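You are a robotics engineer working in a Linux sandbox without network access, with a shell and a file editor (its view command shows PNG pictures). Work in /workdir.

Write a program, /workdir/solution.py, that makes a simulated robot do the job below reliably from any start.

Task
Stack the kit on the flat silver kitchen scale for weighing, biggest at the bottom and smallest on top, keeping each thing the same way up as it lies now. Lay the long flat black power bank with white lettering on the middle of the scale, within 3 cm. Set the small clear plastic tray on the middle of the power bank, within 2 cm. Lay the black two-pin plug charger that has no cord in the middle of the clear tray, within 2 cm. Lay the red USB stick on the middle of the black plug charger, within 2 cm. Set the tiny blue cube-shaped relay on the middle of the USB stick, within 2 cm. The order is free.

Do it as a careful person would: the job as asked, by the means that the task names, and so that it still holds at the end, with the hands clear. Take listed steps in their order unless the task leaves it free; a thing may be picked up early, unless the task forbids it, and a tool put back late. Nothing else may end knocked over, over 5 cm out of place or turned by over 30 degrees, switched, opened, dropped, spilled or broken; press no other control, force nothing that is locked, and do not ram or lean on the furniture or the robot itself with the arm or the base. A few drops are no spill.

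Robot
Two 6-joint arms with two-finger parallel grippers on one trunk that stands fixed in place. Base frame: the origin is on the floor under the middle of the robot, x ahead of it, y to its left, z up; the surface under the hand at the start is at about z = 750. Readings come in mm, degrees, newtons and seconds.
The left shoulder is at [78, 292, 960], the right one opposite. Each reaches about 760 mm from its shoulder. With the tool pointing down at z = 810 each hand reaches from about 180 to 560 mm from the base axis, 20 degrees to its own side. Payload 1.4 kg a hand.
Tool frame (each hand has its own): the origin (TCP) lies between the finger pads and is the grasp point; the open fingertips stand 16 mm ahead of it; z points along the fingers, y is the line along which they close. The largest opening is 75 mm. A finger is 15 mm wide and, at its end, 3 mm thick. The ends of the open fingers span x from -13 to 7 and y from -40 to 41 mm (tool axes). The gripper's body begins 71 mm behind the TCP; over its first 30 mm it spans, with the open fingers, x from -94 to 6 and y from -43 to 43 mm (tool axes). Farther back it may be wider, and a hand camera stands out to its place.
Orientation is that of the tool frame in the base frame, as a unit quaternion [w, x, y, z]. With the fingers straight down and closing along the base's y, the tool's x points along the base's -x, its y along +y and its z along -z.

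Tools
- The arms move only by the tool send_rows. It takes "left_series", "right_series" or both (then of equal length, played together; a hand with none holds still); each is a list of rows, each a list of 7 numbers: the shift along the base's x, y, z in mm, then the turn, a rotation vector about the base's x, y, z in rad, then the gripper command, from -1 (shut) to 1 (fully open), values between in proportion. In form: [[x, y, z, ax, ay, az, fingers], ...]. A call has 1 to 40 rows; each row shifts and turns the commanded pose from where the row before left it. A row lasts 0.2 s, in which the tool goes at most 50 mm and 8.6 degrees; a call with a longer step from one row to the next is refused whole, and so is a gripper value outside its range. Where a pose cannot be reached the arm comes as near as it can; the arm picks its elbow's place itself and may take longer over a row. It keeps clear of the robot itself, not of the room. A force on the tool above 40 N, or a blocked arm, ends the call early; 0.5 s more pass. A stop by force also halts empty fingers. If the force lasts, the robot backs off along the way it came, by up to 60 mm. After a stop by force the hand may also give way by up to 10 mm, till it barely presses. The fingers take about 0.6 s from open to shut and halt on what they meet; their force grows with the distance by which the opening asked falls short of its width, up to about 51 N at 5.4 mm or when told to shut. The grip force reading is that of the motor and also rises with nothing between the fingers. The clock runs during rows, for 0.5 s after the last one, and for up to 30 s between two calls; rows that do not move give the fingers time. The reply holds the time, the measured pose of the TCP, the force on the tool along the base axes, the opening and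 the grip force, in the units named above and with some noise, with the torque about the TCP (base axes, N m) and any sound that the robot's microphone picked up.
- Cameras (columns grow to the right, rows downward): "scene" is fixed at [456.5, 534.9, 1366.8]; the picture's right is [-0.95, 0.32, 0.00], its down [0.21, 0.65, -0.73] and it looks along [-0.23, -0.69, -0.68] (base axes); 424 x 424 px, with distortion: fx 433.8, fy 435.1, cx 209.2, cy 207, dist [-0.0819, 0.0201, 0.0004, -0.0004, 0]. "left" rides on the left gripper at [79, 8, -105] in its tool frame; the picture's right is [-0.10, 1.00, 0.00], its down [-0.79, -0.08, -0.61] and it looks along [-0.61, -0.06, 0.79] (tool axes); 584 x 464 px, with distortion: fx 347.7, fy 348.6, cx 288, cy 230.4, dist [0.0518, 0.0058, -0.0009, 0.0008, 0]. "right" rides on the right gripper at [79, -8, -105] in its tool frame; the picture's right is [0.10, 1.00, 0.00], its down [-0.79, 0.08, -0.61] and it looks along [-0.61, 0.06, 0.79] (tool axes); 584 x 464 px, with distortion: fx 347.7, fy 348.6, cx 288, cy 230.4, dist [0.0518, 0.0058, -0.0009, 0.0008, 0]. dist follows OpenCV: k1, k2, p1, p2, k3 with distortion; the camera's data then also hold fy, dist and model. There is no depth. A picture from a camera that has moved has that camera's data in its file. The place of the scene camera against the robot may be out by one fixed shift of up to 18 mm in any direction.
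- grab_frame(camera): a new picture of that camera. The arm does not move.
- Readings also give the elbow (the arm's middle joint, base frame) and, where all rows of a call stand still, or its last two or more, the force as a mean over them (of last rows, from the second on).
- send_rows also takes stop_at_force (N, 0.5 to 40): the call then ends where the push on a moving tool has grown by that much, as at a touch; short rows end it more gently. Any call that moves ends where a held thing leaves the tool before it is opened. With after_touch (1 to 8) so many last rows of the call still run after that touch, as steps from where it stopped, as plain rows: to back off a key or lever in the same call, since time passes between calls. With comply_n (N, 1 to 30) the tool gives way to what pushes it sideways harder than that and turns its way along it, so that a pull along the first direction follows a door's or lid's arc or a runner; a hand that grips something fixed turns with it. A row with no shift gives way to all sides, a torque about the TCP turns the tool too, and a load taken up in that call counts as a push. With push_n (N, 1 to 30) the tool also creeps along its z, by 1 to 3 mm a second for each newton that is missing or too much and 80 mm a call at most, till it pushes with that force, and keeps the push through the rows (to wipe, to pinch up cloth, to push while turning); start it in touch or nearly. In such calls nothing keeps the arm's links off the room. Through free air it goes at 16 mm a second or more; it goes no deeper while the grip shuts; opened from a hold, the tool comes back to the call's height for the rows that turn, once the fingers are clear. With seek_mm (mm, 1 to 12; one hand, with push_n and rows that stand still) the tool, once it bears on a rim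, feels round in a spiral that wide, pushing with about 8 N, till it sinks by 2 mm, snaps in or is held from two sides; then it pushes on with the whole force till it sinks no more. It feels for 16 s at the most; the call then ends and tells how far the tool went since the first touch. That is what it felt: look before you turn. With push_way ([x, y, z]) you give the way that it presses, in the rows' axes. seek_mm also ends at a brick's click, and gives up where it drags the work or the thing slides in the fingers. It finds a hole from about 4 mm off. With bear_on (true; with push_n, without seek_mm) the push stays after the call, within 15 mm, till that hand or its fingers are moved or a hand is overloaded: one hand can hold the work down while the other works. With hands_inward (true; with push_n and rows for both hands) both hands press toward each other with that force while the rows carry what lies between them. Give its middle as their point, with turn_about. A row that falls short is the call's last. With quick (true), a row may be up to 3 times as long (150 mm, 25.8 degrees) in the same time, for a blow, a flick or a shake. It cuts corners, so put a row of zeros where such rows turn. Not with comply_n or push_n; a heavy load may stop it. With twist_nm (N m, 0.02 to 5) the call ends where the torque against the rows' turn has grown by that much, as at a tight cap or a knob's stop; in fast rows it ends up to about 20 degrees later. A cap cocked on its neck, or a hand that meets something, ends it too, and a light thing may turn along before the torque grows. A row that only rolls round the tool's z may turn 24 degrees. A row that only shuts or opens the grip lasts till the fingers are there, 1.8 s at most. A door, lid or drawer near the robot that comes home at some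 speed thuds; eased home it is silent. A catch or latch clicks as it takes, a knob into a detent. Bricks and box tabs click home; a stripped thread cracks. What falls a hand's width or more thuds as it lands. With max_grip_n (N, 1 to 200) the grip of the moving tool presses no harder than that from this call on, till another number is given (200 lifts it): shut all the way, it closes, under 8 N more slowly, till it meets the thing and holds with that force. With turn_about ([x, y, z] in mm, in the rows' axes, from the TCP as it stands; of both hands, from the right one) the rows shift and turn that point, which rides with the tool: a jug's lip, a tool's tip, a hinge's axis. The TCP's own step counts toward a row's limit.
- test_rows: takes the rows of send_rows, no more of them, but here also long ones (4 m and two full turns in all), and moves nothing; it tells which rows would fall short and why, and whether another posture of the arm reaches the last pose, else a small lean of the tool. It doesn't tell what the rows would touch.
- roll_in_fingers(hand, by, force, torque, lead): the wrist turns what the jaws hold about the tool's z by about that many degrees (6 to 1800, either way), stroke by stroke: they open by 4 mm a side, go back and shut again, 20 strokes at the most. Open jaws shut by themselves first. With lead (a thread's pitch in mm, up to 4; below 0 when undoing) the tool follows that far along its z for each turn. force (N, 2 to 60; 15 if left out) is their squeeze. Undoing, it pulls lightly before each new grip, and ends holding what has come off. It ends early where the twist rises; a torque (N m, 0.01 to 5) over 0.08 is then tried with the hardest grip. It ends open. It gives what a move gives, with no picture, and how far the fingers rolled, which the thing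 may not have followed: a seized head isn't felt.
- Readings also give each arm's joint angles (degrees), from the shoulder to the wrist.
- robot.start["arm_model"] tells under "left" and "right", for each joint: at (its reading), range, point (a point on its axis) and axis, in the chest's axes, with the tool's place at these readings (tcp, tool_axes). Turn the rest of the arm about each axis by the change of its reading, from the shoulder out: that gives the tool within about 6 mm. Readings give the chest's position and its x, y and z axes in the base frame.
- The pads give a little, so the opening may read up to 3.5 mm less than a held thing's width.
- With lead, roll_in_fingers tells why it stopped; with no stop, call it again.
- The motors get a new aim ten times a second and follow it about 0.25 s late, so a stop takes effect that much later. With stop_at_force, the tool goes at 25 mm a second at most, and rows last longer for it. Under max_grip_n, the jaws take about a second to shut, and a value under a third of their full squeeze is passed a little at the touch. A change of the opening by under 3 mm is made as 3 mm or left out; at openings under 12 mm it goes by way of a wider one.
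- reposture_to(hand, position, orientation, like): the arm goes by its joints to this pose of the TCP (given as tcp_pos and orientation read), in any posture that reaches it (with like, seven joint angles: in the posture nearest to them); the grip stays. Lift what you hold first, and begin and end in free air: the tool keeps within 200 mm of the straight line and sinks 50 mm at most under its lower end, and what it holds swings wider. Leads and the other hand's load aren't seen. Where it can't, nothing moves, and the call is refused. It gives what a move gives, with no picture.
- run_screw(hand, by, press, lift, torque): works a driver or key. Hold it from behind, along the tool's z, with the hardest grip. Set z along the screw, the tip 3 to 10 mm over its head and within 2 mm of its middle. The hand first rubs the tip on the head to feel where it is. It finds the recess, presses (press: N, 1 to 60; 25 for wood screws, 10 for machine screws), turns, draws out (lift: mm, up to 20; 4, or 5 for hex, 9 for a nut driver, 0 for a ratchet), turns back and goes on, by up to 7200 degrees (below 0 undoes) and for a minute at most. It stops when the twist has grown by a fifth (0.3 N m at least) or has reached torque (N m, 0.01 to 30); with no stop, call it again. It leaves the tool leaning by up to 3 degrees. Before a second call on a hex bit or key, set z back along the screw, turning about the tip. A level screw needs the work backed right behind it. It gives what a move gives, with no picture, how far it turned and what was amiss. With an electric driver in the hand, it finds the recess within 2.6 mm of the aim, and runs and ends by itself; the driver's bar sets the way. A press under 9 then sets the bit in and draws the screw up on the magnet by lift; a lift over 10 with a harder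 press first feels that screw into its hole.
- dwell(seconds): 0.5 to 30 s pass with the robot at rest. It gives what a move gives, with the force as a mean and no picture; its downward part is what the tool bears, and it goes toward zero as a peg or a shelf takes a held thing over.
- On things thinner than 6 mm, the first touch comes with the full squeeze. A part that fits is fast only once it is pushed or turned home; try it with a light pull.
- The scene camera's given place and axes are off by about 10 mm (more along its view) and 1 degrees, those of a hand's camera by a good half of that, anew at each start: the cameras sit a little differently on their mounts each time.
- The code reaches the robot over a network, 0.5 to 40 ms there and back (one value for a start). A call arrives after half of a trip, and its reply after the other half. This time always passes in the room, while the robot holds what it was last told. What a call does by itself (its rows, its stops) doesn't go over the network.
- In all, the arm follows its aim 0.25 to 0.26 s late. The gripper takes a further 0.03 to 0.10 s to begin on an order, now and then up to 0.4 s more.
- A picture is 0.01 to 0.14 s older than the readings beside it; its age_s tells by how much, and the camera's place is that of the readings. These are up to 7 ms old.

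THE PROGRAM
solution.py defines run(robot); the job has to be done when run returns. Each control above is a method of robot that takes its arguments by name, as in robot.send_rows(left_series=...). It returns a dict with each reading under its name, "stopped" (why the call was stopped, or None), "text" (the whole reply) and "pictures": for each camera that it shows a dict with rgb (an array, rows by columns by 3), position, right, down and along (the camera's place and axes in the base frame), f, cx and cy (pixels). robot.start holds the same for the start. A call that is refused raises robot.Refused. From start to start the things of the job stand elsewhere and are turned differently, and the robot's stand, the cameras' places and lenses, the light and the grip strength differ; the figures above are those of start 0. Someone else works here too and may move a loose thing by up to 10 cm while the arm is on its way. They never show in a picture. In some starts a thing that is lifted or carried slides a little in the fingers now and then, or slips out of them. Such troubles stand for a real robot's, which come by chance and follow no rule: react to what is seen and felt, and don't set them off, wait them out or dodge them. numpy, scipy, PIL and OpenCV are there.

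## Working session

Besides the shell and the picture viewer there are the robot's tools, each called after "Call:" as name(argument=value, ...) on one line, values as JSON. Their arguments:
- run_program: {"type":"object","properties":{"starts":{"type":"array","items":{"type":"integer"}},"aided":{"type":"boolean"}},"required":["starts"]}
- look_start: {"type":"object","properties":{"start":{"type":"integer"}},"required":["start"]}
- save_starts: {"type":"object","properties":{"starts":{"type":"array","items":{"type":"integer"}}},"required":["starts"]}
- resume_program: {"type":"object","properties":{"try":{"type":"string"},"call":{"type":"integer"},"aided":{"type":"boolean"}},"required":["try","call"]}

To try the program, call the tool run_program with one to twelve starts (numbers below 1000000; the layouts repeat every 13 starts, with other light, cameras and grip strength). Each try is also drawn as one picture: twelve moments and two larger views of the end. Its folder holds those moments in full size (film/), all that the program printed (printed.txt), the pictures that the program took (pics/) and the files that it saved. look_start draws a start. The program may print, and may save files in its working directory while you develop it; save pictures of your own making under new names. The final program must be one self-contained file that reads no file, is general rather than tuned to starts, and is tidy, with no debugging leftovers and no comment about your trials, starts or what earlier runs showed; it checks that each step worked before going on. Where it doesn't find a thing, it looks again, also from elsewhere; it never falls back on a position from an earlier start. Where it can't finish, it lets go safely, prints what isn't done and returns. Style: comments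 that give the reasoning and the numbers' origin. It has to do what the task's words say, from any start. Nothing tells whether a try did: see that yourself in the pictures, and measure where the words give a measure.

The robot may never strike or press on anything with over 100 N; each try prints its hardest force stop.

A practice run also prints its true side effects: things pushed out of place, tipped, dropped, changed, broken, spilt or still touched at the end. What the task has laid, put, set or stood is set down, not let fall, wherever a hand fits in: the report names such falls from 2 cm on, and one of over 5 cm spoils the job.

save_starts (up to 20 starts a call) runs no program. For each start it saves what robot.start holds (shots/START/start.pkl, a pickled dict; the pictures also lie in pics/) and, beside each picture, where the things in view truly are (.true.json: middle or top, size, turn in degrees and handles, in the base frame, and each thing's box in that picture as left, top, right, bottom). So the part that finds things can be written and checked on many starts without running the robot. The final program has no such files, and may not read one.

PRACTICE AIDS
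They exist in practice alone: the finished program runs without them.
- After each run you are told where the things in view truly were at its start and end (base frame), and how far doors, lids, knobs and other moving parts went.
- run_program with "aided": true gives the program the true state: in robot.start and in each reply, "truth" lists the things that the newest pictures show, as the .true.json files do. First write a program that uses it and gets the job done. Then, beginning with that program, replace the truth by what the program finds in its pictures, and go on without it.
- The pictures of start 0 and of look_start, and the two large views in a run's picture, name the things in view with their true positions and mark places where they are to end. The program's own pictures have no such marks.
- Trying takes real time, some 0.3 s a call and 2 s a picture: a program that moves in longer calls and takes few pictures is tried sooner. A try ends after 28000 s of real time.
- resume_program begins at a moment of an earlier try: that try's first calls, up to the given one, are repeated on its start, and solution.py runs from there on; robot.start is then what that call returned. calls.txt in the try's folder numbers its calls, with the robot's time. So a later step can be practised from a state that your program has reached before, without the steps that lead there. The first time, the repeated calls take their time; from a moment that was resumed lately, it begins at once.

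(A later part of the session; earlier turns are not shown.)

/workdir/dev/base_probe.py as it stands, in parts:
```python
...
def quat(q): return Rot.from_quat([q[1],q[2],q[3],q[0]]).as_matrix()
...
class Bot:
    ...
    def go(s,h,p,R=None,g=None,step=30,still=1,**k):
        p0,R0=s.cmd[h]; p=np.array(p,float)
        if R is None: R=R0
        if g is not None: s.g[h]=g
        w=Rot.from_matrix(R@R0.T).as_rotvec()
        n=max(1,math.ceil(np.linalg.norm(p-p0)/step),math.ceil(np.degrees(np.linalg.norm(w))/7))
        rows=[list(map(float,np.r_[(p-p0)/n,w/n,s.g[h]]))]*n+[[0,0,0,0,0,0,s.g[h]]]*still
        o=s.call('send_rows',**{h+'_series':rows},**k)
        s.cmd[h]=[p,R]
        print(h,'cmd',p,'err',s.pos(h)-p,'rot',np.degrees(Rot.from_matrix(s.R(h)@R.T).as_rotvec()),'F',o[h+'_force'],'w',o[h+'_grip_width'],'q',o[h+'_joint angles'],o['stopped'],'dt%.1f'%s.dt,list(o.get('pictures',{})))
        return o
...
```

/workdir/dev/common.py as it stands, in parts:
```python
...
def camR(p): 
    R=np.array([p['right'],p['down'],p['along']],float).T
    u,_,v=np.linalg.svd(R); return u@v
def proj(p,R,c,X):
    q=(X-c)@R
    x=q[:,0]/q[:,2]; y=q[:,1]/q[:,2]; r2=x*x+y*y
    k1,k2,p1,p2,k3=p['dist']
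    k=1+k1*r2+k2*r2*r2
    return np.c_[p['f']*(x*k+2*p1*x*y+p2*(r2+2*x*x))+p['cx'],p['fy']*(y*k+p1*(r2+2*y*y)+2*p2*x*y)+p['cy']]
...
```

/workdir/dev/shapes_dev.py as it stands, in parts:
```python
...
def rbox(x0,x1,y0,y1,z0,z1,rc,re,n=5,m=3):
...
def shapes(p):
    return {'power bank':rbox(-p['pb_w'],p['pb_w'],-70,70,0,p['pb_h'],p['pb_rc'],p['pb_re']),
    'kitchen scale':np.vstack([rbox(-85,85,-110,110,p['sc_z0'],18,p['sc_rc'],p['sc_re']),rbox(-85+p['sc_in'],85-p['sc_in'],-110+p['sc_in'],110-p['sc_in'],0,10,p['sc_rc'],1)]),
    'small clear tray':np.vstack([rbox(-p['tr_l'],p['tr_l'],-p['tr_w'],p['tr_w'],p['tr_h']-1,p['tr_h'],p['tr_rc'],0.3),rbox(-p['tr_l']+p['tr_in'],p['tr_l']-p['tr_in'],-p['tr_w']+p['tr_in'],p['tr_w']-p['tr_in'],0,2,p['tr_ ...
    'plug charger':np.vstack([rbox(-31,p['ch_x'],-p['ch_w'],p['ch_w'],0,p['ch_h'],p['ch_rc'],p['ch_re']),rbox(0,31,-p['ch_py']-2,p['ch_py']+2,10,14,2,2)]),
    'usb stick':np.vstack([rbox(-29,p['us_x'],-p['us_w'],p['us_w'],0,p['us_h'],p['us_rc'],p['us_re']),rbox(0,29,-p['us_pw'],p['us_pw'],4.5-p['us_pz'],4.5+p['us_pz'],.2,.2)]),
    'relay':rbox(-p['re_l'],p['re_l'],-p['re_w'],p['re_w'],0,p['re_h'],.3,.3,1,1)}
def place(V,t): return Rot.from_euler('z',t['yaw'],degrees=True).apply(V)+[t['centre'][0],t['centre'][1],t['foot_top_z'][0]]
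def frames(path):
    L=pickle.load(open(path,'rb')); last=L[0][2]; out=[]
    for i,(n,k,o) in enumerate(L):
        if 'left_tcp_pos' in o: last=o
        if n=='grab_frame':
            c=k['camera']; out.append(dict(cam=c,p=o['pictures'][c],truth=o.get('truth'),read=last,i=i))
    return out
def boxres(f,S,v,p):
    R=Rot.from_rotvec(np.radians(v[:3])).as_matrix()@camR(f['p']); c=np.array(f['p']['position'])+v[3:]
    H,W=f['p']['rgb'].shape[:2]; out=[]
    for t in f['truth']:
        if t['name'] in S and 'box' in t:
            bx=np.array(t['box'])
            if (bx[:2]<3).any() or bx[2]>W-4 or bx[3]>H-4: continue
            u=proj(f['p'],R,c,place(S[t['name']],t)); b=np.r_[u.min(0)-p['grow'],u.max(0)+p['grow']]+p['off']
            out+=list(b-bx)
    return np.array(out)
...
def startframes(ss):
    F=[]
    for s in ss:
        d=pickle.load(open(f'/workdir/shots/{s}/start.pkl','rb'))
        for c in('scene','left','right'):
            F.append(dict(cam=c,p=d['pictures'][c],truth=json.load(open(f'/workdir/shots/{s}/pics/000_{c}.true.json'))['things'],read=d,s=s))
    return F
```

```bash
cd /workdir/dev; cat > efit.py <<'E'
from shapes_dev import *
Q0=dict(pb_rc=7,pb_re=3.5,pb_h=16,pb_w=34,pb_l=70,sc_rc=19,sc_re=2.5,sc_z0=9,sc_w=85,sc_l=110,tr_rc=4,tr_h=24,tr_w=25,tr_l=42.5,tr_in=0.,ch_x=12,ch_x0=-31,ch_rc=5.5,ch_re=4,ch_w=18,ch_h=24,us_x=16,us_x0=-29,us_rc=3.5,us_re=3,us_w=9,us_h=9,re_w=7.75,re_h=15.5,re_l=9.5)
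def bodies(p):
    return {'power bank':rbox(-p['pb_w'],p['pb_w'],-p['pb_l'],p['pb_l'],0,p['pb_h'],p['pb_rc'],p['pb_re']),
    'kitchen scale':rbox(-p['sc_w'],p['sc_w'],-p['sc_l'],p['sc_l'],p['sc_z0'],18,p['sc_rc'],p['sc_re']),
    'small clear tray':np.vstack([rbox(-p['tr_l'],p['tr_l'],-p['tr_w'],p['tr_w'],p['tr_h']-1,p['tr_h'],p['tr_rc'],0.3,5,1),rbox(-p['tr_l']+p['tr_in'],p['tr_l']-p['tr_in'],-p['tr_w']+p['tr_in'],p['tr_w']-p['tr_in'],0,2,p['tr_rc'],0.5,5,1)]),
    'plug charger':rbox(p['ch_x0'],p['ch_x'],-p['ch_w'],p['ch_w'],0,p['ch_h'],p['ch_rc'],p['ch_re']),
    'usb stick':rbox(p['us_x0'],p['us_x'],-p['us_w'],p['us_w'],0,p['us_h'],p['us_rc'],p['us_re']),
    'relay':rbox(-p['re_l'],p['re_l'],-p['re_w'],p['re_w'],0,p['re_h'],.3,.3,1,1)}
def outline(p,R,c,X,step=5):
    q=(X-c)@R
    if q[:,2].min()<20: return None
    n=q[:,:2]/q[:,2:]
    if abs(n).min(0).max()>1.3 and (np.sign(n).std(0)==0).all(): return None
    idx=cv2.convexHull(n.astype(np.float32),returnPoints=False)[:,0]
    idx=np.r_[idx,idx[0]]; s=np.r_[0,np.cumsum(np.linalg.norm(np.diff(n[idx],axis=0),axis=1))]*p['f']
    m=int(np.clip(s[-1]/step,16,160)); t=(np.arange(m)+.5)*s[-1]/m
    k=np.searchsorted(s,t)-1; a=(t-s[k])/(s[k+1]-s[k])
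    i0,i1=idx[k],idx[k+1]
    a=a*q[i0,2]/(a*q[i0,2]+(1-a)*q[i1,2])
    P=X[i0]*(1-a[:,None])+X[i1]*a[:,None]
    d=X[i1]-X[i0]; d/=np.linalg.norm(d,axis=1)[:,None]
    u=proj(p,R,c,P); tg=proj(p,R,c,P+0.1*d)-u; tg/=np.linalg.norm(tg,axis=1)[:,None]
    ok=(abs((P-c)@R[:,:2]/((P-c)@R[:,2:]))<1.2).all(1)
    return P[ok],u[ok],np.c_[tg[:,1],-tg[:,0]][ok],(i0[ok],i1[ok],a[ok])
def sample(im,u):
    sh=u.shape[:-1]; u=u.reshape(-1,sh[-1],2).astype(np.float32)
    return cv2.remap(im,u,None,cv2.INTER_LINEAR,borderMode=cv2.BORDER_REPLICATE).reshape(sh+im.shape[2:])
def gripmask(F):
    # pixels that stay dark in every open-finger frame
    A=np.array([f['p']['rgb'].max(2) for f in F]); m=(np.percentile(A,60,axis=0)<62).astype(np.uint8)
    m[:180]=0
    return cv2.dilate(cv2.morphologyEx(m,cv2.MORPH_OPEN,np.ones((3,3))),np.ones((15,15)))
W={'power bank':[-1,0,0.35],'kitchen scale':None,'small clear tray':[-.6,0,1],'plug charger':[-1,0,.35],'usb stick':[.4,-1,0],'relay':[-1,0,.8]}
def edges(f,name,u,nrm,k):
    im=f['im']; o=np.arange(-k-1,k+1.1,0.5); tg=np.c_[-nrm[:,1],nrm[:,0]]
    pr=sum(sample(im,u[:,None]+nrm[:,None]*o[None,:,None]+tg[:,None]*j) for j in(-1.5,0,1.5))/3
    g=pr[:,:-2]-pr[:,2:]; o=o[1:-1]
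    s=np.linalg.norm(g,axis=2) if W[name] is None else g@np.array(W[name])
    j=np.argmax((s*np.exp(-.5*(o/k)**2))[:,1:-1],1)+1; r=np.arange(len(u))
    a,b,c=s[r,j-1],s[r,j],s[r,j+1]
    off=o[j]+0.5*np.clip(0.5*(a-c)/np.minimum(a-2*b+c,-1e-6),-1,1)
    H,Wd=im.shape[:2]
    ok=(u>k+2).all(1)&(u[:,0]<Wd-k-3)&(u[:,1]<H-k-3)&(b>=a)&(b>=c)&(b>1.5)
    if f.get('mask') is not None: ok&=sample(f['mask'],u[:,None])[:,0]==0
    return off,ok
def pose(f,v): return Rot.from_rotvec(np.radians(v[:3])).as_matrix()@camR(f['p']),np.array(f['p']['position'])+v[3:]
def things(f,B): return [(t['name'],place(B[t['name']],t)) for t in f['T'] if t['name'] in B]
def coarse(f,B,v0):
    im=cv2.GaussianBlur(f['im'],(0,0),2); best=None
    R,c=pose(f,v0); O=[]
    for n,X in things(f,B):
        o=outline(f['p'],R,c,X,9)
        if o and n not in('kitchen scale',) and len(o[0]): O.append((n,o))
    H,Wd=im.shape[:2]; cen=np.array([f['p']['cx'],f['p']['cy']])
    G=np.array([[a,b,e] for a in np.arange(-7,7.1,.6) for b in np.arange(-7,7.1,.6) for e in np.arange(-6,6.1,1.5)])
    Rs=Rot.from_rotvec(np.radians(G)).as_matrix(); tot=0
    for n,(P,u,nr,_) in O:
        q=np.einsum('gij,nj->gni',Rs,(P-c)@R).reshape(-1,3)
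        uu=proj(f['p'],np.eye(3),0,q).reshape(len(G),-1,2)
        d=(sample(im,uu-3*nr)-sample(im,uu+3*nr))@np.array(W[n])
        ok=(uu>3).all(2)&(uu[...,0]<Wd-4)&(uu[...,1]<H-4)
        if f.get('mask') is not None: ok&=sample(f['mask'],uu)==0
        tot=tot+(np.tanh(d/(5 if 'tray' in n else 20))*ok).sum(1)/np.sqrt(len(P))
    Rn=R@Rs[np.argmax(tot)].T
    return np.r_[np.degrees(Rot.from_matrix(Rn@camR(f['p']).T).as_rotvec()),v0[3:]]
def refine(f,B,v,ks=(14,10,7,5,3,3,2),skip=('kitchen scale',)):
    for k in ks:
        R,c=pose(f,v); C=[]
        for n,X in things(f,B):
            if n in skip: continue
            o=outline(f['p'],R,c,X)
            if o is None or len(o[0])<3: continue
            off,ok=edges(f,n,o[1],o[2],k)
            if ok.sum()>5: C.append((n,o[0][ok],(o[1]+o[2]*off[:,None])[ok],o[2][ok],[a[ok] for a in o[3]]))
        if not C: return v,99,0,C
        P,U,N=[np.vstack([x[i] for x in C]) for i in(1,2,3)]
        res=lambda v:np.r_[((proj(f['p'],*pose(f,v),P)-U)*N).sum(1),v*[.05,.05,.05,.02,.02,.02]]
        r=least_squares(res,v,loss='cauchy',f_scale=max(k/4,.6),max_nfev=12); v=r.x
    f['cov']=np.linalg.inv(r.jac.T@r.jac)
    return v,np.median(abs(r.fun[:-6])),len(C),C
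def load(s,run='003'):
    F=frames(f'/workdir/runs/{run}_start{s}/log.pkl'); T={}
    for f in F:
        for t in f['truth']: T[t['name']]=t
    for h in('left','right'):
        G=[f for f in F if f['cam']==h and f['read'][h+'_grip_width']>70]; m=gripmask(G)
        for f in G: f['mask']=m; f['use']=1
    for f in F: f['T']=list(T.values()); f['s']=s; f['im']=cv2.GaussianBlur(f['p']['rgb'].astype(np.float32),(0,0),.7)
    return F
E
cat > t4.py <<'E'
from efit import *
B=bodies(Q0); out=[]
for s in(0,1,8,9):
    for f in load(s):
        if not f.get('use'): continue
        v=coarse(f,B,np.zeros(6)); v,e,n,C=refine(f,B,v)
        f['v']=v;f['e']=e;f['n']=n;f['C']=C; del f['im']; out.append(f)
pickle.dump(out,open('cal.pkl','wb'))
for f in out:
    if f['s']==0:
        h=f['cam']; R=quat(f['read'][h+'_orientation']); Rt,ct=pose(f,f['v'])
        tcp=np.array(f['read'][h+'_tcp_pos']); loc=(tcp-f['p']['position'])@camR(f['p'])
        print(h[0],'rot',f['v'][:3],'tool',f['v'][:3]@R,'dTCP',ct+Rt@loc-tcp,'e%.2f'%f['e'],f['n'],np.round(np.delete(f['read'][h+'_joint angles'],2)).astype(int))
E
time python3 t4.py
```

```text
l rot [ 2.76 -0.92 -1.8 ] tool [-0.97 -2.6   2.  ] dTCP [  5.74  11.1  -10.46] e0.21 4 [43 27 89 62 94 92]
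l rot [ 2.37 -0.79 -1.94] tool [-1.31 -2.28  1.77] dTCP [  2.15   6.38 -12.54] e0.14 5 [32 22 80 78 78 82]
l rot [ 2.96 -0.68 -1.67] tool [-0.2  -2.91  1.87] dTCP [  5.98  11.62 -10.05] e0.11 5 [ 44  24  82  74  99 113]
l rot [ 2.54  0.03 -1.83] tool [-2.42  0.19  1.97] dTCP [ 4.34  2.25 -9.8 ] e0.27 4 [28 16 96 61 85 30]
l rot [ 3.   -0.66 -1.62] tool [-2.42  0.35  2.46] dTCP [ 7.02  4.94 -9.04] e0.31 5 [ 47  11 110  47 103  22]
l rot [ 2.98 -0.76 -1.58] tool [-2.41  0.27  2.47] dTCP [ 7.03  4.85 -8.5 ] e0.29 5 [ 47  10 109  47 103  22]
l rot [ 3.04 -0.84 -1.64] tool [-2.54  0.22  2.48] dTCP [ 6.81  4.76 -9.75] e0.32 5 [ 47  11 111  46 103  22]
l rot [ 3.01 -0.75 -1.61] tool [-2.43  0.3   2.49] dTCP [ 7.21  4.79 -8.59] e0.31 5 [ 47  10 111  46 103  21]
l rot [ 3.11 -0.78 -1.88] tool [-2.48  0.26  2.76] dTCP [ 6.    3.67 -9.  ] e0.34 5 [ 48  11 110  47 103  22]
l rot [ 3.03 -0.74 -1.66] tool [-2.47  0.31  2.51] dTCP [ 7.   5.  -9.2] e0.32 5 [ 47  11 110  46 103  21]
l rot [ 3.06 -0.85 -1.87] tool [-2.44  0.17  2.75] dTCP [ 6.04  3.66 -8.68] e0.30 5 [ 47  10 111  46 104  22]
l rot [ 2.39 -0.52 -2.04] tool [-2.16 -1.24  1.98] dTCP [ 4.27  4.09 -9.57] e0.21 5 [32 27 80 74 88 50]
l rot [ 2.38  0.13 -1.89] tool [-1.86  1.06  2.16] dTCP [ 3.16  0.98 -8.11] e0.27 5 [31 11 94 69 93  5]
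l rot [ 2.43 -0.92 -2.05] tool [-2.29 -1.7   1.69] dTCP [  3.48   2.69 -10.54] e0.20 4 [30 48 59 79 81 50]
l rot [ 2.19 -2.21 -2.25] tool [ 0.18 -3.05  2.32] dTCP [ -3.29   7.83 -15.21] e0.18 5 [26 25 88 69 80 82]
l rot [ 2.36  0.36 -1.68] tool [0.74 2.35 1.56] dTCP [-1.84 -2.11 -7.63] e0.29 4 [ 19   7 117  45  70 -62]
l rot [ 2.3   0.39 -1.68] tool [0.8  2.28 1.56] dTCP [-1.6  -2.05 -6.75] e0.22 4 [ 18   6 117  45  70 -62]
l rot [ 2.31  0.51 -1.69] tool [0.88 2.34 1.49] dTCP [-1.87 -1.97 -7.4 ] e0.20 4 [ 18   7 118  44  70 -62]
l rot [ 2.25  0.43 -1.49] tool [0.76 2.27 1.33] dTCP [-1.69 -0.47 -6.77] e0.21 4 [ 18   6 118  45  69 -63]
l rot [ 2.27  0.36 -1.66] tool [0.75 2.25 1.55] dTCP [-1.79 -1.63 -7.83] e0.19 4 [ 18   7 117  44  69 -63]
l rot [ 2.34  0.4  -1.33] tool [0.64 2.35 1.21] dTCP [-1.55 -0.79 -7.64] e0.27 4 [ 18   7 117  45  69 -63]
l rot [ 2.27  0.48 -1.72] tool [0.9  2.26 1.55] dTCP [-1.51 -1.69 -7.15] e0.18 4 [ 18   6 118  44  69 -63]
l rot [ 3.08 -1.43 -1.65] tool [-2.74 -0.9   2.43] dTCP [  8.29   5.73 -11.68] e0.31 5 [ 53   0 117  49  94  48]
l rot [ 3.18 -1.19 -1.71] tool [-2.57 -0.87  2.67] dTCP [10.13  7.05 -9.2 ] e0.21 5 [ 58   9 112  49 107  48]
l rot [ 2.66 -1.17 -1.69] tool [-0.37 -2.82  1.8 ] dTCP [ -0.51   5.58 -14.75] e0.14 5 [22 20 91 66 76 90]
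l rot [ 2.27  0.47 -1.75] tool [0.3  2.44 1.54] dTCP [-1.31 -0.79 -7.21] e0.17 4 [ 23  42  67  71  81 -57]
l rot [ 2.33 -0.15 -1.56] tool [-1.94 -1.13  1.69] dTCP [  6.57   8.15 -11.17] e0.17 4 [36 26 76 71 85 69]
l rot [ 2.43 -0.15 -1.49] tool [-2.02 -1.18  1.64] dTCP [  6.85   7.33 -11.  ] e0.20 4 [36 26 75 71 85 69]
l rot [ 2.29 -0.1  -1.58] tool [-1.94 -1.06  1.7 ] dTCP [  6.83   7.9  -10.9 ] e0.14 4 [36 26 76 71 85 69]
l rot [ 2.35 -0.3  -1.5 ] tool [-1.87 -1.24  1.69] dTCP [  6.43   8.09 -10.51] e0.13 4 [35 25 76 70 85 68]
l rot [ 2.56 -0.31 -1.79] tool [-2.05 -1.36  1.95] dTCP [  4.84   6.19 -11.32] e0.15 4 [36 26 75 71 85 69]
l rot [ 2.42 -0.21 -1.52] tool [-1.98 -1.24  1.67] dTCP [  6.49   7.92 -11.48] e0.26 4 [35 26 76 71 85 68]
l rot [ 2.39 -0.28 -1.71] tool [-1.91 -1.22  1.9 ] dTCP [  5.59   6.47 -10.5 ] e0.22 4 [36 24 77 70 85 69]
l rot [ 2.72 -0.64 -1.87] tool [-2.7  -1.18  1.61] dTCP [ 4.37  1.72 -9.91] e0.13 5 [31 42 70 71 82 45]
l rot [ 2.68 -0.06 -1.54] tool [-1.88  1.74  1.72] dTCP [ 4.27  3.07 -8.25] e0.17 4 [42 38 76 68 98 -7]
l rot [ 1.67 -0.35 -1.97] tool [-1.88  0.7   1.66] dTCP [ 1.26  0.26 -7.42] e0.21 5 [ 22  41  63  85  89 -12]
r rot [-1.78  2.08 -0.49] tool [ 2.59 -0.33  0.96] dTCP [ 4.84 -1.18  5.44] e0.16 3 [32 20 99 52 78 87]
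r rot [-2.22  0.62 -0.68] tool [1.8  1.55 0.35] dTCP [-2.28 -1.55  2.19] e0.14 3 [48 30 70 76 97 22]
r rot [-1.98  0.71 -0.71] tool [ 2.06 -0.65  0.51] dTCP [ 2.44 -3.77 -1.29] e0.28 4 [ 51  19 100  52  92  86]
r rot [-1.9   1.13 -0.49] tool [-1.11  1.97  0.12] dTCP [ 2.05 -5.69  3.96] e0.18 5 [ 49  41  57  79  99 -40]
r rot [-2.31  1.37 -0.45] tool [ 0.91  2.57 -0.06] dTCP [-5.15 -4.79  9.3 ] e0.23 2 [ 49  -1 112  58  99   8]
r rot [-2.01  0.97 -0.43] tool [ 0.95  2.07 -0.04] dTCP [-4.28 -4.72  4.99] e0.17 2 [ 49  -2 112  58  99   8]
r rot [-2.24  1.51 -0.78] tool [0.84 2.67 0.28] dTCP [-5.87 -3.67  9.56] e0.32 3 [ 49  -2 114  58  99   8]
r rot [-2.14  1.72 -0.26] tool [ 0.54  2.69 -0.22] dTCP [-4.65 -5.03 10.43] e0.17 2 [ 49  -2 113  58  99   8]
r rot [-2.    1.72 -0.59] tool [0.5  2.66 0.15] dTCP [-3.73 -5.96 10.54] e0.22 2 [ 49  -2 114  58  99   8]
r rot [-2.02  1.61 -0.3 ] tool [ 0.53  2.54 -0.14] dTCP [-4.36 -6.76 10.  ] e0.16 2 [ 49  -2 113  57  99   8]
r rot [-1.87  1.36 -0.21] tool [ 0.56  2.25 -0.21] dTCP [-5.67 -5.91  9.25] e0.23 2 [ 49  -2 113  58 100   8]
r rot [-1.89  1.42 -0.54] tool [-0.36  2.39  0.17] dTCP [-5.85 -4.71 11.35] e0.22 3 [ 32  20  98  54  96 -31]
r rot [-0.78  0.96 -0.13] tool [1.17 0.21 0.37] dTCP [2.32 0.59 5.69] e0.08 1 [24 32 82 73 80 64]
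r rot [-0.47 -0.99 -0.3 ] tool [ 0.13 -1.08  0.33] dTCP [-3.86 -6.78 -5.73] e0.13 2 [ 50  13 103  63 106  73]
r rot [-2.31  0.77 -0.98] tool [2.17 1.32 0.66] dTCP [-0.21 -3.5   1.48] e0.23 4 [58 13 99 56 94 41]
r rot [-0.18  2.08  0.28] tool [2.07 0.26 0.28] dTCP [ 5.66 -6.88  2.5 ] e0.18 3 [ 37  24  92  54  78 116]
r rot [-0.41  1.6   0.24] tool [ 1.66 -0.07  0.19] dTCP [ 4.53 -6.26  2.03] e0.14 3 [ 37  24  92  54  78 116]
r rot [-0.19  1.86  0.28] tool [1.87 0.2  0.19] dTCP [ 4.82 -6.82  1.61] e0.18 3 [ 36  26  93  53  78 116]
r rot [-0.56  1.76 -0.15] tool [ 1.73 -0.22  0.62] dTCP [ 6.68 -6.89  2.73] e0.19 3 [ 36  24  93  54  78 115]
r rot [-2.54  4.41 -1.58] tool [ 4.28 -1.69  2.7 ] dTCP [15.12  0.99  3.55] e0.15 3 [ 36  26  92  54  78 115]
r rot [-0.86  2.71  0.91] tool [-1.57  2.49 -0.48] dTCP [ 3.57 -9.07 14.56] e0.20 2 [ 17   2 110  61  82 -31]
r rot [-0.8   0.24 -0.6 ] tool [-0.37  0.83  0.48] dTCP [ -2.83 -10.19   3.05] e0.10 2 [ 41  16 108  50  96 -58]
r rot [-1.65  1.76 -0.32] tool [ 0.31  2.41 -0.06] dTCP [-0.27 -4.19  9.16] e0.14 2 [43 28 88 65 99  7]
r rot [-2.23  0.55 -0.4 ] tool [0.32 2.3  0.04] dTCP [-7.78 -9.51 11.73] e0.21 4 [ 33  12 114  42  91 -36]
r rot [-3.47 -0.01 -1.04] tool [1.87 3.05 0.57] dTCP [-20.17  -8.58  29.31] e0.10 2 [ 18  15 103  54  90 -41]
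r rot [-3.09  0.08 -1.07] tool [1.6  2.78 0.64] dTCP [-18.37  -7.94  26.77] e0.14 2 [ 18  15 102  55  90 -41]
r rot [-3.04  0.75 -0.43] tool [0.93 3.01 0.11] dTCP [-14.9  -10.99  27.92] e0.13 2 [ 18  16 103  54  90 -42]
r rot [-3.2   0.25 -0.98] tool [1.49 2.95 0.61] dTCP [-18.57  -9.3   27.77] e0.12 2 [ 18  16 102  55  90 -41]
r rot [-2.82  0.71 -0.91] tool [0.9  2.85 0.57] dTCP [-15.22 -11.3   27.05] e0.10 2 [ 18  14 103  54  90 -42]
r rot [-3.45 -0.05 -1.64] tool [1.92 3.06 1.24] dTCP [-21.37 -10.36  29.27] e0.15 2 [ 18  16 102  55  90 -42]
r rot [-2.41  1.07 -0.22] tool [ 0.32  2.63 -0.06] dTCP [-11.72  -9.88  24.55] e0.13 2 [ 18  14 103  54  90 -41]
r rot [-1.3   1.71 -0.36] tool [ 2.06 -0.33  0.65] dTCP [ 4.52 -0.98  5.35] e0.11 3 [33 15 86 77 82 95]
r rot [-1.76  2.41 -1.14] tool [2.35 2.09 0.62] dTCP [-1.52 -0.54  5.36] e0.23 3 [ 43 -18 139  40 101  48]
r rot [-0.01  1.69  0.08] tool [-0.66  1.55  0.15] dTCP [-4.01 -8.04  3.85] e0.12 1 [ 34  16 110  36  93  10]
l rot [ 1.92  0.35 -1.67] tool [-1.92  0.35  1.67] dTCP [ 4.05  2.93 -7.22] e0.21 5 [16 12 89 79 90 15]
r rot [6.19 4.08 1.7 ] tool [-6.22  4.05 -1.66] dTCP [ 32.88 -14.41 -30.86] e0.09 1 [ 2  9 92 78 90  2]
real	0m44.843s
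user	1m21.336s
sys	0m1.308s
```

```bash
cd /workdir/dev; cat > t5.py <<'E'
from efit import *
import sys
F=pickle.load(open('cal.pkl','rb'))
for f in F: f['im']=cv2.GaussianBlur(f['p']['rgb'].astype(np.float32),(0,0),.7)
def chain(f):
    h=f['cam']; m=pickle.load(open(f"/workdir/shots/{f['s']}/start.pkl",'rb'))['arm_model'][h]
    q=np.radians(np.array(f['read'][h+'_joint angles'])-m['at']); R=np.eye(3); t=np.array([0,0,960.]); A=[]
    for i in(0,1,3,4,5,6):
        a=np.array(m['axis'][i]); a/=np.linalg.norm(a); p=np.array(m['point'][i])
        A.append((R@a,R@p+t)); r=Rot.from_rotvec(a*q[i]).as_matrix(); t=t+R@(p-r@p); R=R@r
    return A
def basis(f):
    # columns: twist (deg, mm at camera) for each error source
    c=np.array(f['p']['position']); A=chain(f); h=f['cam']; R=quat(f['read'][h+'_orientation']); cols=[]
    tw=lambda a,p:np.r_[a,np.cross(np.radians(a),c-p)]
    for a in np.eye(3): cols.append(tw(a,A[0][1]))      #0-2 base rot
    for a in np.eye(3): cols.append(np.r_[0,0,0,a])     #3-5 base shift
    for a,p in A: cols.append(tw(a,p))                  #6-11 joint offsets
    for a in R.T: cols.append(tw(a,c))                  #12-14 mount rot
    for a in R.T: cols.append(np.r_[0,0,0,a])           #15-17 mount shift
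    tcp=np.array(f['read'][h+'_tcp_pos'])
    ms=[(1.2,(A[1][1]+A[2][1])/2,1),(1.0,(A[2][1]+A[3][1])/2,2),(.45,A[3][1],2),(.4,A[4][1],3),(.9,(A[5][1]*.6+tcp*.4),5)]
    for j in(1,2,3,4):                                  #18-21 sag
        a,p=A[j]; tq=sum(m*np.cross((x-p)/1000,[0,0,-9.81])@a for m,x,l in ms if l>=j)
        cols.append(tw(a,p)*tq/ (8 if j==1 else 5 if j==2 else 1))
    u=A[2][1]-A[1][1]; cols.append(np.r_[0,0,0,u/264]); u=A[3][1]-A[2][1]; cols.append(np.r_[0,0,0,u/252]) #22,23 link lengths
    return np.array(cols).T
for f in F: f['G']=basis(f)
PRI=np.array([2,2,2,5,5,5]+[2]*6+[.7]*3+[4]*3+[1,1,1,1,2,2.])
groups=sorted({(f['s'],f['cam']) for f in F}); q=dict(Q0); keys=list(q); NS=len(keys); NP=len(PRI)
th={}
for g in groups:
    G=[f for f in F if (f['s'],f['cam'])==g and f['n']>=3 and f['e']<.4]
    A=np.vstack([f['G']*np.array([3,3,3,1,1,1])[:,None] for f in G]); b=np.concatenate([f['v']*[3,3,3,1,1,1] for f in G])
    th[g]=least_squares(lambda x:np.r_[A@x-b,x/PRI],np.zeros(NP),loss='soft_l1').x
for f in F: f['v']=f['G']@th[f['s'],f['cam']]
sig=np.array([.15,.15,.15,.7,.7,.7])
for it,k in enumerate((8,5,3,3,2,2)):
    B=bodies(q); dB=[bodies({**q,kk:q[kk]+.02}) for kk in keys]
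    N=NS+NP*len(groups); H=np.zeros((N,N)); g=np.zeros(N); stats={}
    for f in F:
        R,c=pose(f,f['v']); rows=[]
        for t in f['T']:
            n=t['name']
            if n not in B or (n=='kitchen scale' and it<2): continue
            o=outline(f['p'],R,c,place(B[n],t))
            if o is None or len(o[0])<3: continue
            off,ok=edges(f,n,o[1],o[2],k)
            if ok.sum()<5: continue
            P,u,nr=o[0][ok],o[1][ok],o[2][ok]; i0,i1,a=[x[ok] for x in o[3]]
            J=np.array([((proj(f['p'],*pose(f,f['v']+np.eye(6)[j]*1e-3),P)-u)*nr).sum(1)/1e-3 for j in range(6)]).T
            K=np.zeros((len(P),NS))
            for j,b in enumerate(dB):
                if b[n] is not B[n] and not np.array_equal(b[n],B[n]):
                    X=place(b[n],t); K[:,j]=((proj(f['p'],R,c,X[i0]*(1-a[:,None])+X[i1]*a[:,None])-u)*nr).sum(1)/.02
            e=off[ok]; w=1/np.sqrt(1+(e/max(.5,k/4))**2)*.7
            rows.append((J*w[:,None],K*w[:,None],e*w)); stats.setdefault(n,[]).extend(e)
        f['rows']=None
        if not rows: continue
        J,K,e=[np.concatenate([r[i] for r in rows]) for i in range(3)]
        gi=groups.index((f['s'],f['cam'])); x=th[groups[gi]]
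        d0=f['G']@x-f['v']; A=np.zeros((len(e),N)); A[:,:NS]=K; A[:,NS+gi*NP:NS+gi*NP+NP]=J@f['G']; e=e-J@d0
        M=np.linalg.inv(J.T@J+np.diag(1/sig**2)); JA=J.T@A
        H+=A.T@A-JA.T@M@JA; g+=A.T@e-JA.T@M@(J.T@e); f['rows']=(J,A,e,M,gi)
    x=np.r_[[q[kk]-Q0[kk] for kk in keys],np.concatenate([th[gg] for gg in groups])]; pr=np.r_[np.ones(NS)*1,np.tile(PRI,len(groups))]
    d=np.linalg.solve(H+np.diag(1/pr**2),g-x/pr**2)
    for j,kk in enumerate(keys): q[kk]+=d[j]
    for gi,gg in enumerate(groups): th[gg]=th[gg]+d[NS+gi*NP:NS+gi*NP+NP]
    for f in F:
        f['dv']=np.zeros(6)
        if f['rows']: J,A,e,M,gi=f['rows']; f['dv']=M@(J.T@(e-A@d)); f['info']=J.T@J
        f['v']=f['G']@th[f['s'],f['cam']]+f['dv']
    print(it,{n[:8]:(round(np.median(e),2),round(np.median(np.abs(e)),2)) for n,e in stats.items()},'dv',np.std([f['dv'] for f in F],0))
print({k:round(float(v),1) for k,v in q.items()})
np.set_printoptions(precision=1,linewidth=200)
for gg in groups: x=th[gg]; print(gg,x[:3],x[3:6],x[6:12],x[12:15],x[15:18],x[18:22],x[22:])
for f in F: del f['im'],f['rows']
pickle.dump((F,th,q),open('cal2.pkl','wb'))
E
export OMP_NUM_THREADS=1; time python3 t5.py | sed 's/np.float64//g'
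```

```text
0 {'power ba': ((-0.37), (1.05)), 'small cl': ((-1.02), (1.48)), 'plug cha': ((-0.36), (1.05)), 'relay': ((-0.18), (0.72)), 'usb stic': ((-0.37), (1.01))} dv [0.05 0.06 0.09 0.26 0.3  0.28]
1 {'power ba': ((0.02), (0.21)), 'small cl': ((-0.19), (0.48)), 'plug cha': ((0.05), (0.38)), 'relay': ((0.05), (0.38)), 'usb stic': ((0.06), (0.33))} dv [0.06 0.07 0.09 0.31 0.33 0.29]
2 {'power ba': ((0.02), (0.15)), 'small cl': ((-0.02), (0.37)), 'plug cha': ((0.06), (0.3)), 'relay': ((0.03), (0.33)), 'kitchen ': ((-1.08), (1.09)), 'usb stic': ((0.01), (0.21))} dv [0.06 0.07 0.09 0.31 0.34 0.27]
3 {'power ba': ((0.02), (0.13)), 'small cl': ((-0.03), (0.36)), 'plug cha': ((0.04), (0.23)), 'relay': ((0.04), (0.22)), 'kitchen ': ((-0.47), (0.51)), 'usb stic': ((0.01), (0.2))} dv [0.06 0.07 0.1  0.32 0.36 0.28]
4 {'power ba': ((0.01), (0.12)), 'small cl': ((0.0), (0.24)), 'plug cha': ((0.03), (0.18)), 'relay': ((0.02), (0.15)), 'kitchen ': ((-0.1), (0.24)), 'usb stic': ((0.01), (0.17))} dv [0.05 0.07 0.09 0.3  0.34 0.25]
5 {'power ba': ((0.01), (0.12)), 'small cl': ((0.0), (0.23)), 'plug cha': ((0.02), (0.17)), 'relay': ((0.01), (0.15)), 'kitchen ': ((-0.05), (0.18)), 'usb stic': ((0.0), (0.17))} dv [0.05 0.07 0.09 0.29 0.34 0.25]
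{'pb_rc': 8.1, 'pb_re': 5.0, 'pb_h': 15.9, 'pb_w': 33.8, 'pb_l': 69.8, 'sc_rc': 19.2, 'sc_re': 1.1, 'sc_z0': 11.5, 'sc_w': 84.1, 'sc_l': 109.3, 'tr_rc': 0.6, 'tr_h': 24.6, 'tr_w': 23.4, 'tr_l': 41.5, 'tr_in': 1.4, 'ch_x': 11.7, 'ch_x0': -30.9, 'ch_rc': 6.0, 'ch_re': 3.4, 'ch_w': 17.7, 'ch_h': 23.5, 'us_x': 15.6, 'us_x0': -28.8, 'us_rc': 3.9, 'us_re': 3.6, 'us_w': 9.1, 'us_h': 9.1, 're_w': 7.7, 're_h': 15.0, 're_l': 9.4}
(0, 'left') [ 0.1 -1.  -0.1] [ 6.9 -2.5 -2.2] [ 0.1 -0.6  0.8  1.2  1.6 -1.4] [ 0.2 -0.2  0.3] [-4.1 -2.   8.7] [ 0.5 -0.   0.9  0.5] [-1.4  0.6]
(0, 'right') [-0.1 -0.9 -0.1] [ 9.3 -1.3  0.9] [-0.1 -0.1  0.2  1.  -0.6  0.3] [ 0.4  0.1 -0.2] [ 1.2  3.2 -1.4] [0.4 0.4 0.6 0.8] [ 1.2 -0.2]
(1, 'left') [-0.1 -0.5 -0. ] [ 5.5  0.5 -1.1] [ 0.  -0.1  0.4  0.8  0.6  0.5] [-0.5 -0.2 -0.3] [-14.7   2.2   7.3] [ 0.4 -0.2  1.   0.7] [-1.5  0.5]
(1, 'right') [-0.6 -0.4 -0.2] [ 7.4  0.2 -0.1] [-0.2 -0.6  0.1  1.4 -1.7 -3.4] [ 0.1 -0.5 -0.3] [-5.6 -2.2  2.4] [0.5 0.1 0.8 0.9] [ 0.5 -0.4]
(8, 'left') [ 0.7 -0.2  0.1] [26.8 -7.3 -1.5] [-0.1 -0.2  1.5  5.9  1.4 -1.7] [-0.1  0.5  0.1] [-8.3  1.7 -3.3] [-0.1 -0.1  0.4  0.1] [0.2 1.8]
(8, 'right') [-0.3 -1.  -0.1] [-0.9  3.2 -1. ] [-0.1 -0.3  0.4 -0.6  0.5 -1.5] [-0.4 -0.4 -0.2] [-2.   0.2 -5. ] [0.4 0.1 0.8 1. ] [ 0.7 -0.1]
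(9, 'left') [-0.1 -0.7  0.4] [-11.5   6.9   1.1] [-0.4  0.4 -0.1 -3.3 -2.9  2.3] [-0.5 -0.1 -0.4] [2.4 1.7 4.2] [0.3 0.2 0.4 0.3] [-0.7 -0.4]
(9, 'right') [-0.3 -0.9 -0.3] [14.4 -3.1  0.9] [-0.3  0.4  0.2  2.7 -2.7 -4.5] [ 0.2 -0.1 -0.2] [ 4.3 -5.2 -4.3] [0.3 0.3 0.6 0.9] [0.4 1.3]
real	0m15.115s
user	0m13.768s
sys	0m1.323s
```

```bash
cd /workdir/dev; cat > t6.py <<'E'
from efit import *
F=frames('../runs/003_start0/log.pkl')[-9:-1]
ims=[(255*(f['p']['rgb']/255.)**.5).astype(np.uint8) for f in F]
print([f['read'][f['cam']+'_grip_width'] for f in F])
o=[]
for i in (4,7):
    a=cv2.resize(ims[i][160:],None,fx=2.5,fy=2.5,interpolation=cv2.INTER_CUBIC)
    for x in range(0,584,50): cv2.putText(a,str(x),(int(x*2.5),12),0,.45,(0,255,255)); cv2.line(a,(int(x*2.5+.75),0),(int(x*2.5+.75),20),(0,255,255))
    for y in range(200,464,50): cv2.putText(a,str(y),(0,int((y-160)*2.5)),0,.45,(0,255,255))
    o.append(a)
cv2.imwrite('../view/a.png',np.vstack(o)[:,:,::-1])
E
python3 t6.py
```

```text
[75.0, 49.0, 26.0, 0.0, 75.0, 49.0, 26.0, 0.0]
```

View /workdir/view/a.png

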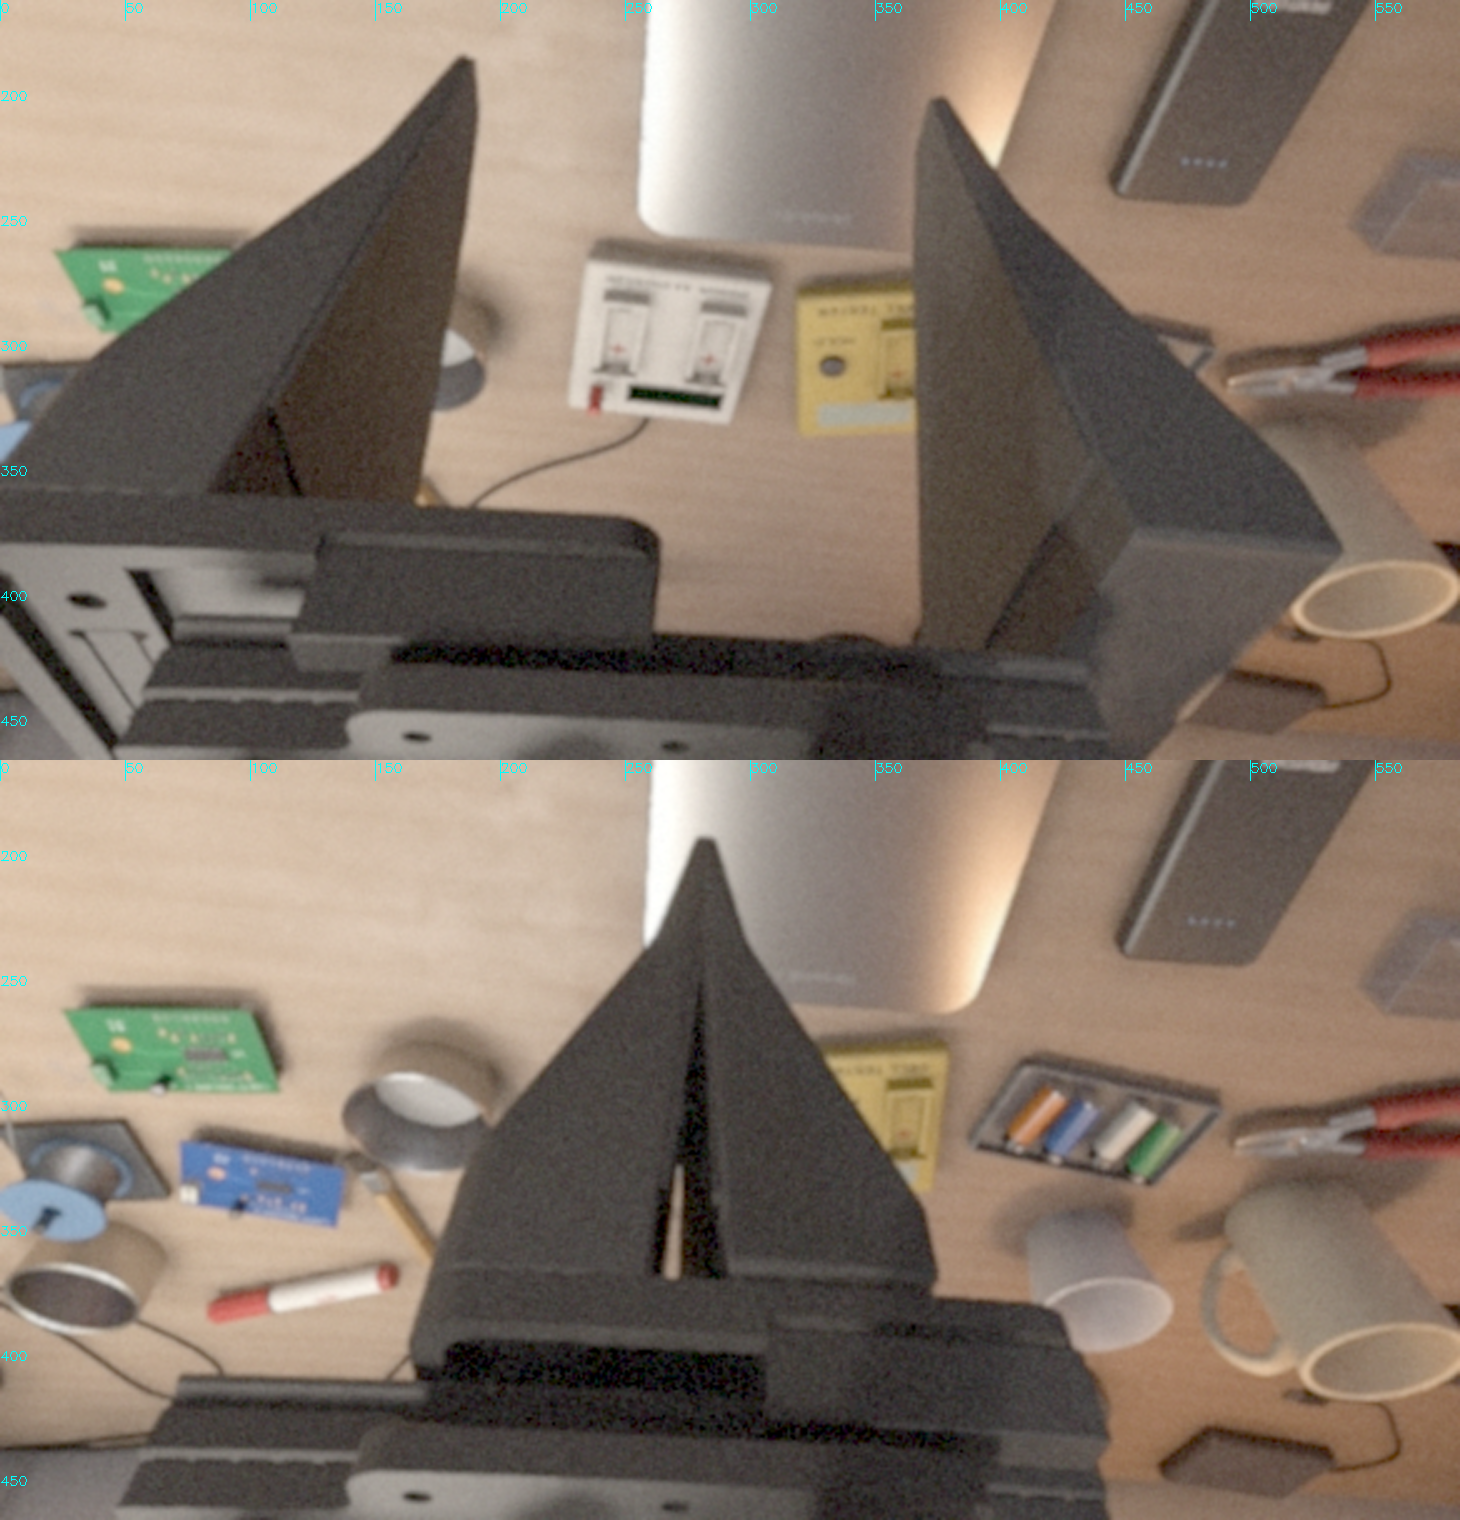

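```bash
cd /workdir/dev; cat > t7.py <<'E'
from efit import *
_,th,_=pickle.load(open('cal2.pkl','rb'))
def nominal(f):
    h=f['cam']; R=quat(f['read'][h+'_orientation']); t=np.array(f['read'][h+'_tcp_pos'])
    return R.T@camR(f['p']),(np.array(f['p']['position'])-t)@R
F=[f for f in startframes(range(20)) if f['cam']!='scene']
for h in('left','right'):
    N=[nominal(f) for f in F if f['cam']==h]; print(h,np.mean([n[1] for n in N],0),np.std([n[1] for n in N],0),np.round(np.mean([n[0] for n in N],0),4).tolist())
    NOM=globals().setdefault('NOM',{}); NOM[h]=(Rot.from_matrix([n[0] for n in N]).mean().as_matrix(),np.mean([n[1] for n in N],0))
for s in(0,1,8,9):
    for f in frames(f'../runs/003_start{s}/log.pkl')[-9:-1]: f['s']=s; F.append(f)
R,c=NOM['right']; p=F[1]['p']; c=c+th[0,'right'][15:18]
def tri(a,b):
    return least_squares(lambda X:np.r_[proj(p,R,c,X[None]+[0,37.5,0])[0]-a,proj(p,R,c,X[None])[0]-b],[0,0,0.]).x
V=np.array([tri((536,381),(374,368)),tri((520,351),(369,341)),tri((412,246),(299,234)),tri((378,200),(286,192)),tri((372,199.5),(282,191.5))])
def onplane(u,y):
    d=R@np.r_[(np.array(u)-[p['cx'],p['cy']])/p['f'],1]; return c+d*(y-c[1])/d[1]-[0,y,0]
V=np.vstack([V,onplane((366.5,221),37.5),onplane((368,400),37.5)]); print(V)
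def pts(V,w):
    P=[];D=[]
    for sg in(1,-1):
        X=(V+[0,w/2,0])*[1,sg,1]
        for i,n,a,b in((1,16,.25,.97),(2,10,.08,.92),(3,2,.3,.7),(4,5,.2,.85),(5,22,.02,.6)):
            if w<20 and i>=4: continue
            t=np.linspace(a,b,n)[:,None]; P.append(X[i]*(1-t)+X[i+1]*t); D.append(np.tile(-sg*(X[i+1]-X[i])/np.linalg.norm(X[i+1]-X[i]),(n,1)))
    return np.vstack(P),np.vstack(D)
def cam(f,m): R,c=NOM[f['cam']]; return Rot.from_rotvec(np.radians(m[:3])).as_matrix()@R,c+m[3:]
def ol(f,m,V):
    P,D=pts(V,f['read'][f['cam']+'_grip_width']); R,c=cam(f,m); u=proj(f['p'],R,c,P); t=proj(f['p'],R,c,P+.1*D)-u; t/=np.linalg.norm(t,axis=1)[:,None]
    return P,u,np.c_[-t[:,1],t[:,0]]
W['finger']=[-1,-.3,0]
M={}
for f in F:
    f['im']=cv2.GaussianBlur(f['p']['rgb'].astype(np.float32),(0,0),.7); g=(f['s'],f['cam'])
    if g not in M:
        P,u,n=ol(f,np.zeros(6),V); R,c=cam(f,np.zeros(6)); G=np.mgrid[-18:19:1.5,-18:19:1.5,-18:19:3].reshape(3,-1).T@R.T
        uu=proj(f['p'],R,c,(P[None]-G[:,None]).reshape(-1,3)).reshape(len(G),-1,2); im=cv2.GaussianBlur(f['im'][...,0],(0,0),1.5)
        sc=np.tanh((sample(im,uu+3*n)-sample(im,uu-3*n))/25).mean(1); M[g]=np.r_[0,0,0,G[sc.argmax()]]
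gs=sorted(M); V0=V.copy()
for k in(8,5,3,2,2):
    H=np.zeros((21+6*len(gs),)*2); b=np.zeros(len(H)); E=[]
    for f in F:
        g=(f['s'],f['cam']); m=M[g]; P,u,n=ol(f,m,V); off,ok=edges(f,'finger',u,n,k); A=np.zeros((len(u),len(H))); gi=21+6*gs.index(g)
        for j in range(6): A[:,gi+j]=((ol(f,m+np.eye(6)[j]*.01,V)[1]-u)*n).sum(1)/.01
        for j in range(21): A[:,j]=((ol(f,m,V+np.eye(21)[j].reshape(7,3)*.01)[1]-u)*n).sum(1)/.01
        w=ok/np.sqrt(1+(off/max(.4,k/4))**2); A*=w[:,None]; H+=A.T@A; b+=A.T@(off*w); E+=list(off[ok]); f['e']=np.median(abs(off[ok]))
    x=np.r_[(V-V0).ravel(),np.concatenate([M[g] for g in gs])]; pr=np.r_[np.ones(21)*3,np.tile([.4,.4,.4,5,5,5],len(gs))]
    d=np.linalg.solve(H+np.diag(1/pr**2),b-x/pr**2); V=V+d[:21].reshape(7,3)
    for i,g in enumerate(gs): M[g]=M[g]+d[21+6*i:27+6*i]
    print(k,np.median(np.abs(E)),max(f['e'] for f in F))
print(V); A=np.array(list(M.values())); print(A.mean(0),A.std(0))
for g in th: print(g,M[g],th[g][12:18])
pickle.dump((V,M,NOM),open('finger.pkl','wb'))
E
python3 t7.py
```

```text
left [  79.19    7.59 -104.47] [0.77 0.82 0.17] [[-0.0976, -0.787, -0.6092], [0.9952, -0.0773, -0.0596], [-0.0002, -0.6121, 0.7908]]
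right [  79.41   -7.6  -104.54] [0.68 0.92 0.2 ] [[0.0981, -0.7869, -0.6093], [0.9952, 0.0774, 0.0604], [-0.0004, -0.6123, 0.7906]]
[[  8.58  22.5  -61.53]
 [  8.89  22.68 -54.36]
 [ 10.79   6.05 -17.6 ]
 [  7.63   2.01  13.65]
 [  5.96   0.51  16.45]
 [ -3.19   0.    13.65]
 [-43.75   0.   -42.88]]
8 2.7848427198078016 5.556140844259606
5 1.5564851700876412 3.211612493428388
3 0.9151840912499376 2.0571070368569826
2 0.5508477209479695 0.9723546376868397
2 0.5629002585287033 1.3782021513081826
[[  8.58  22.5  -61.53]
 [ 10.36  22.67 -54.43]
 [ 12.02   5.01 -15.23]
 [  7.74   2.27  16.59]
 [  6.56   0.08  18.21]
 [ -2.37  -0.74  14.43]
 [-43.94  -0.25 -42.74]]
[ 0.01 -0.01 -0.06 -0.28  2.02 -0.55] [ 0.17  0.17  0.19 13.14 11.48 11.01]
(0, 'left') [ -0.08  -0.21  -0.4   -4.52  16.26 -21.22] [ 0.19 -0.24  0.27 -4.1  -2.02  8.69]
(0, 'right') [  0.13   0.04  -0.    -8.28 -16.69   9.2 ] [ 0.39  0.15 -0.19  1.23  3.18 -1.38]
(1, 'left') [-0.19  0.25  0.2  10.13  1.23 12.96] [ -0.46  -0.17  -0.29 -14.71   2.2    7.29]
(1, 'right') [  0.23  -0.05   0.08 -13.03  -8.45  16.69] [ 0.08 -0.45 -0.26 -5.61 -2.2   2.44]
(8, 'left') [-0.27  0.24  0.2  25.03 -3.28 -1.94] [-0.08  0.5   0.09 -8.26  1.72 -3.33]
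(8, 'right') [  0.39  -0.18   0.22 -15.6   -3.4   -6.02] [-0.38 -0.44 -0.16 -1.97  0.23 -5.02]
(9, 'left') [-0.13  0.09 -0.42 -8.33 13.08 18.88] [-0.53 -0.13 -0.41  2.39  1.75  4.22]
(9, 'right') [  0.03   0.01   0.11   1.26 -14.6   -3.64] [ 0.16 -0.06 -0.24  4.31 -5.18 -4.3 ]
```

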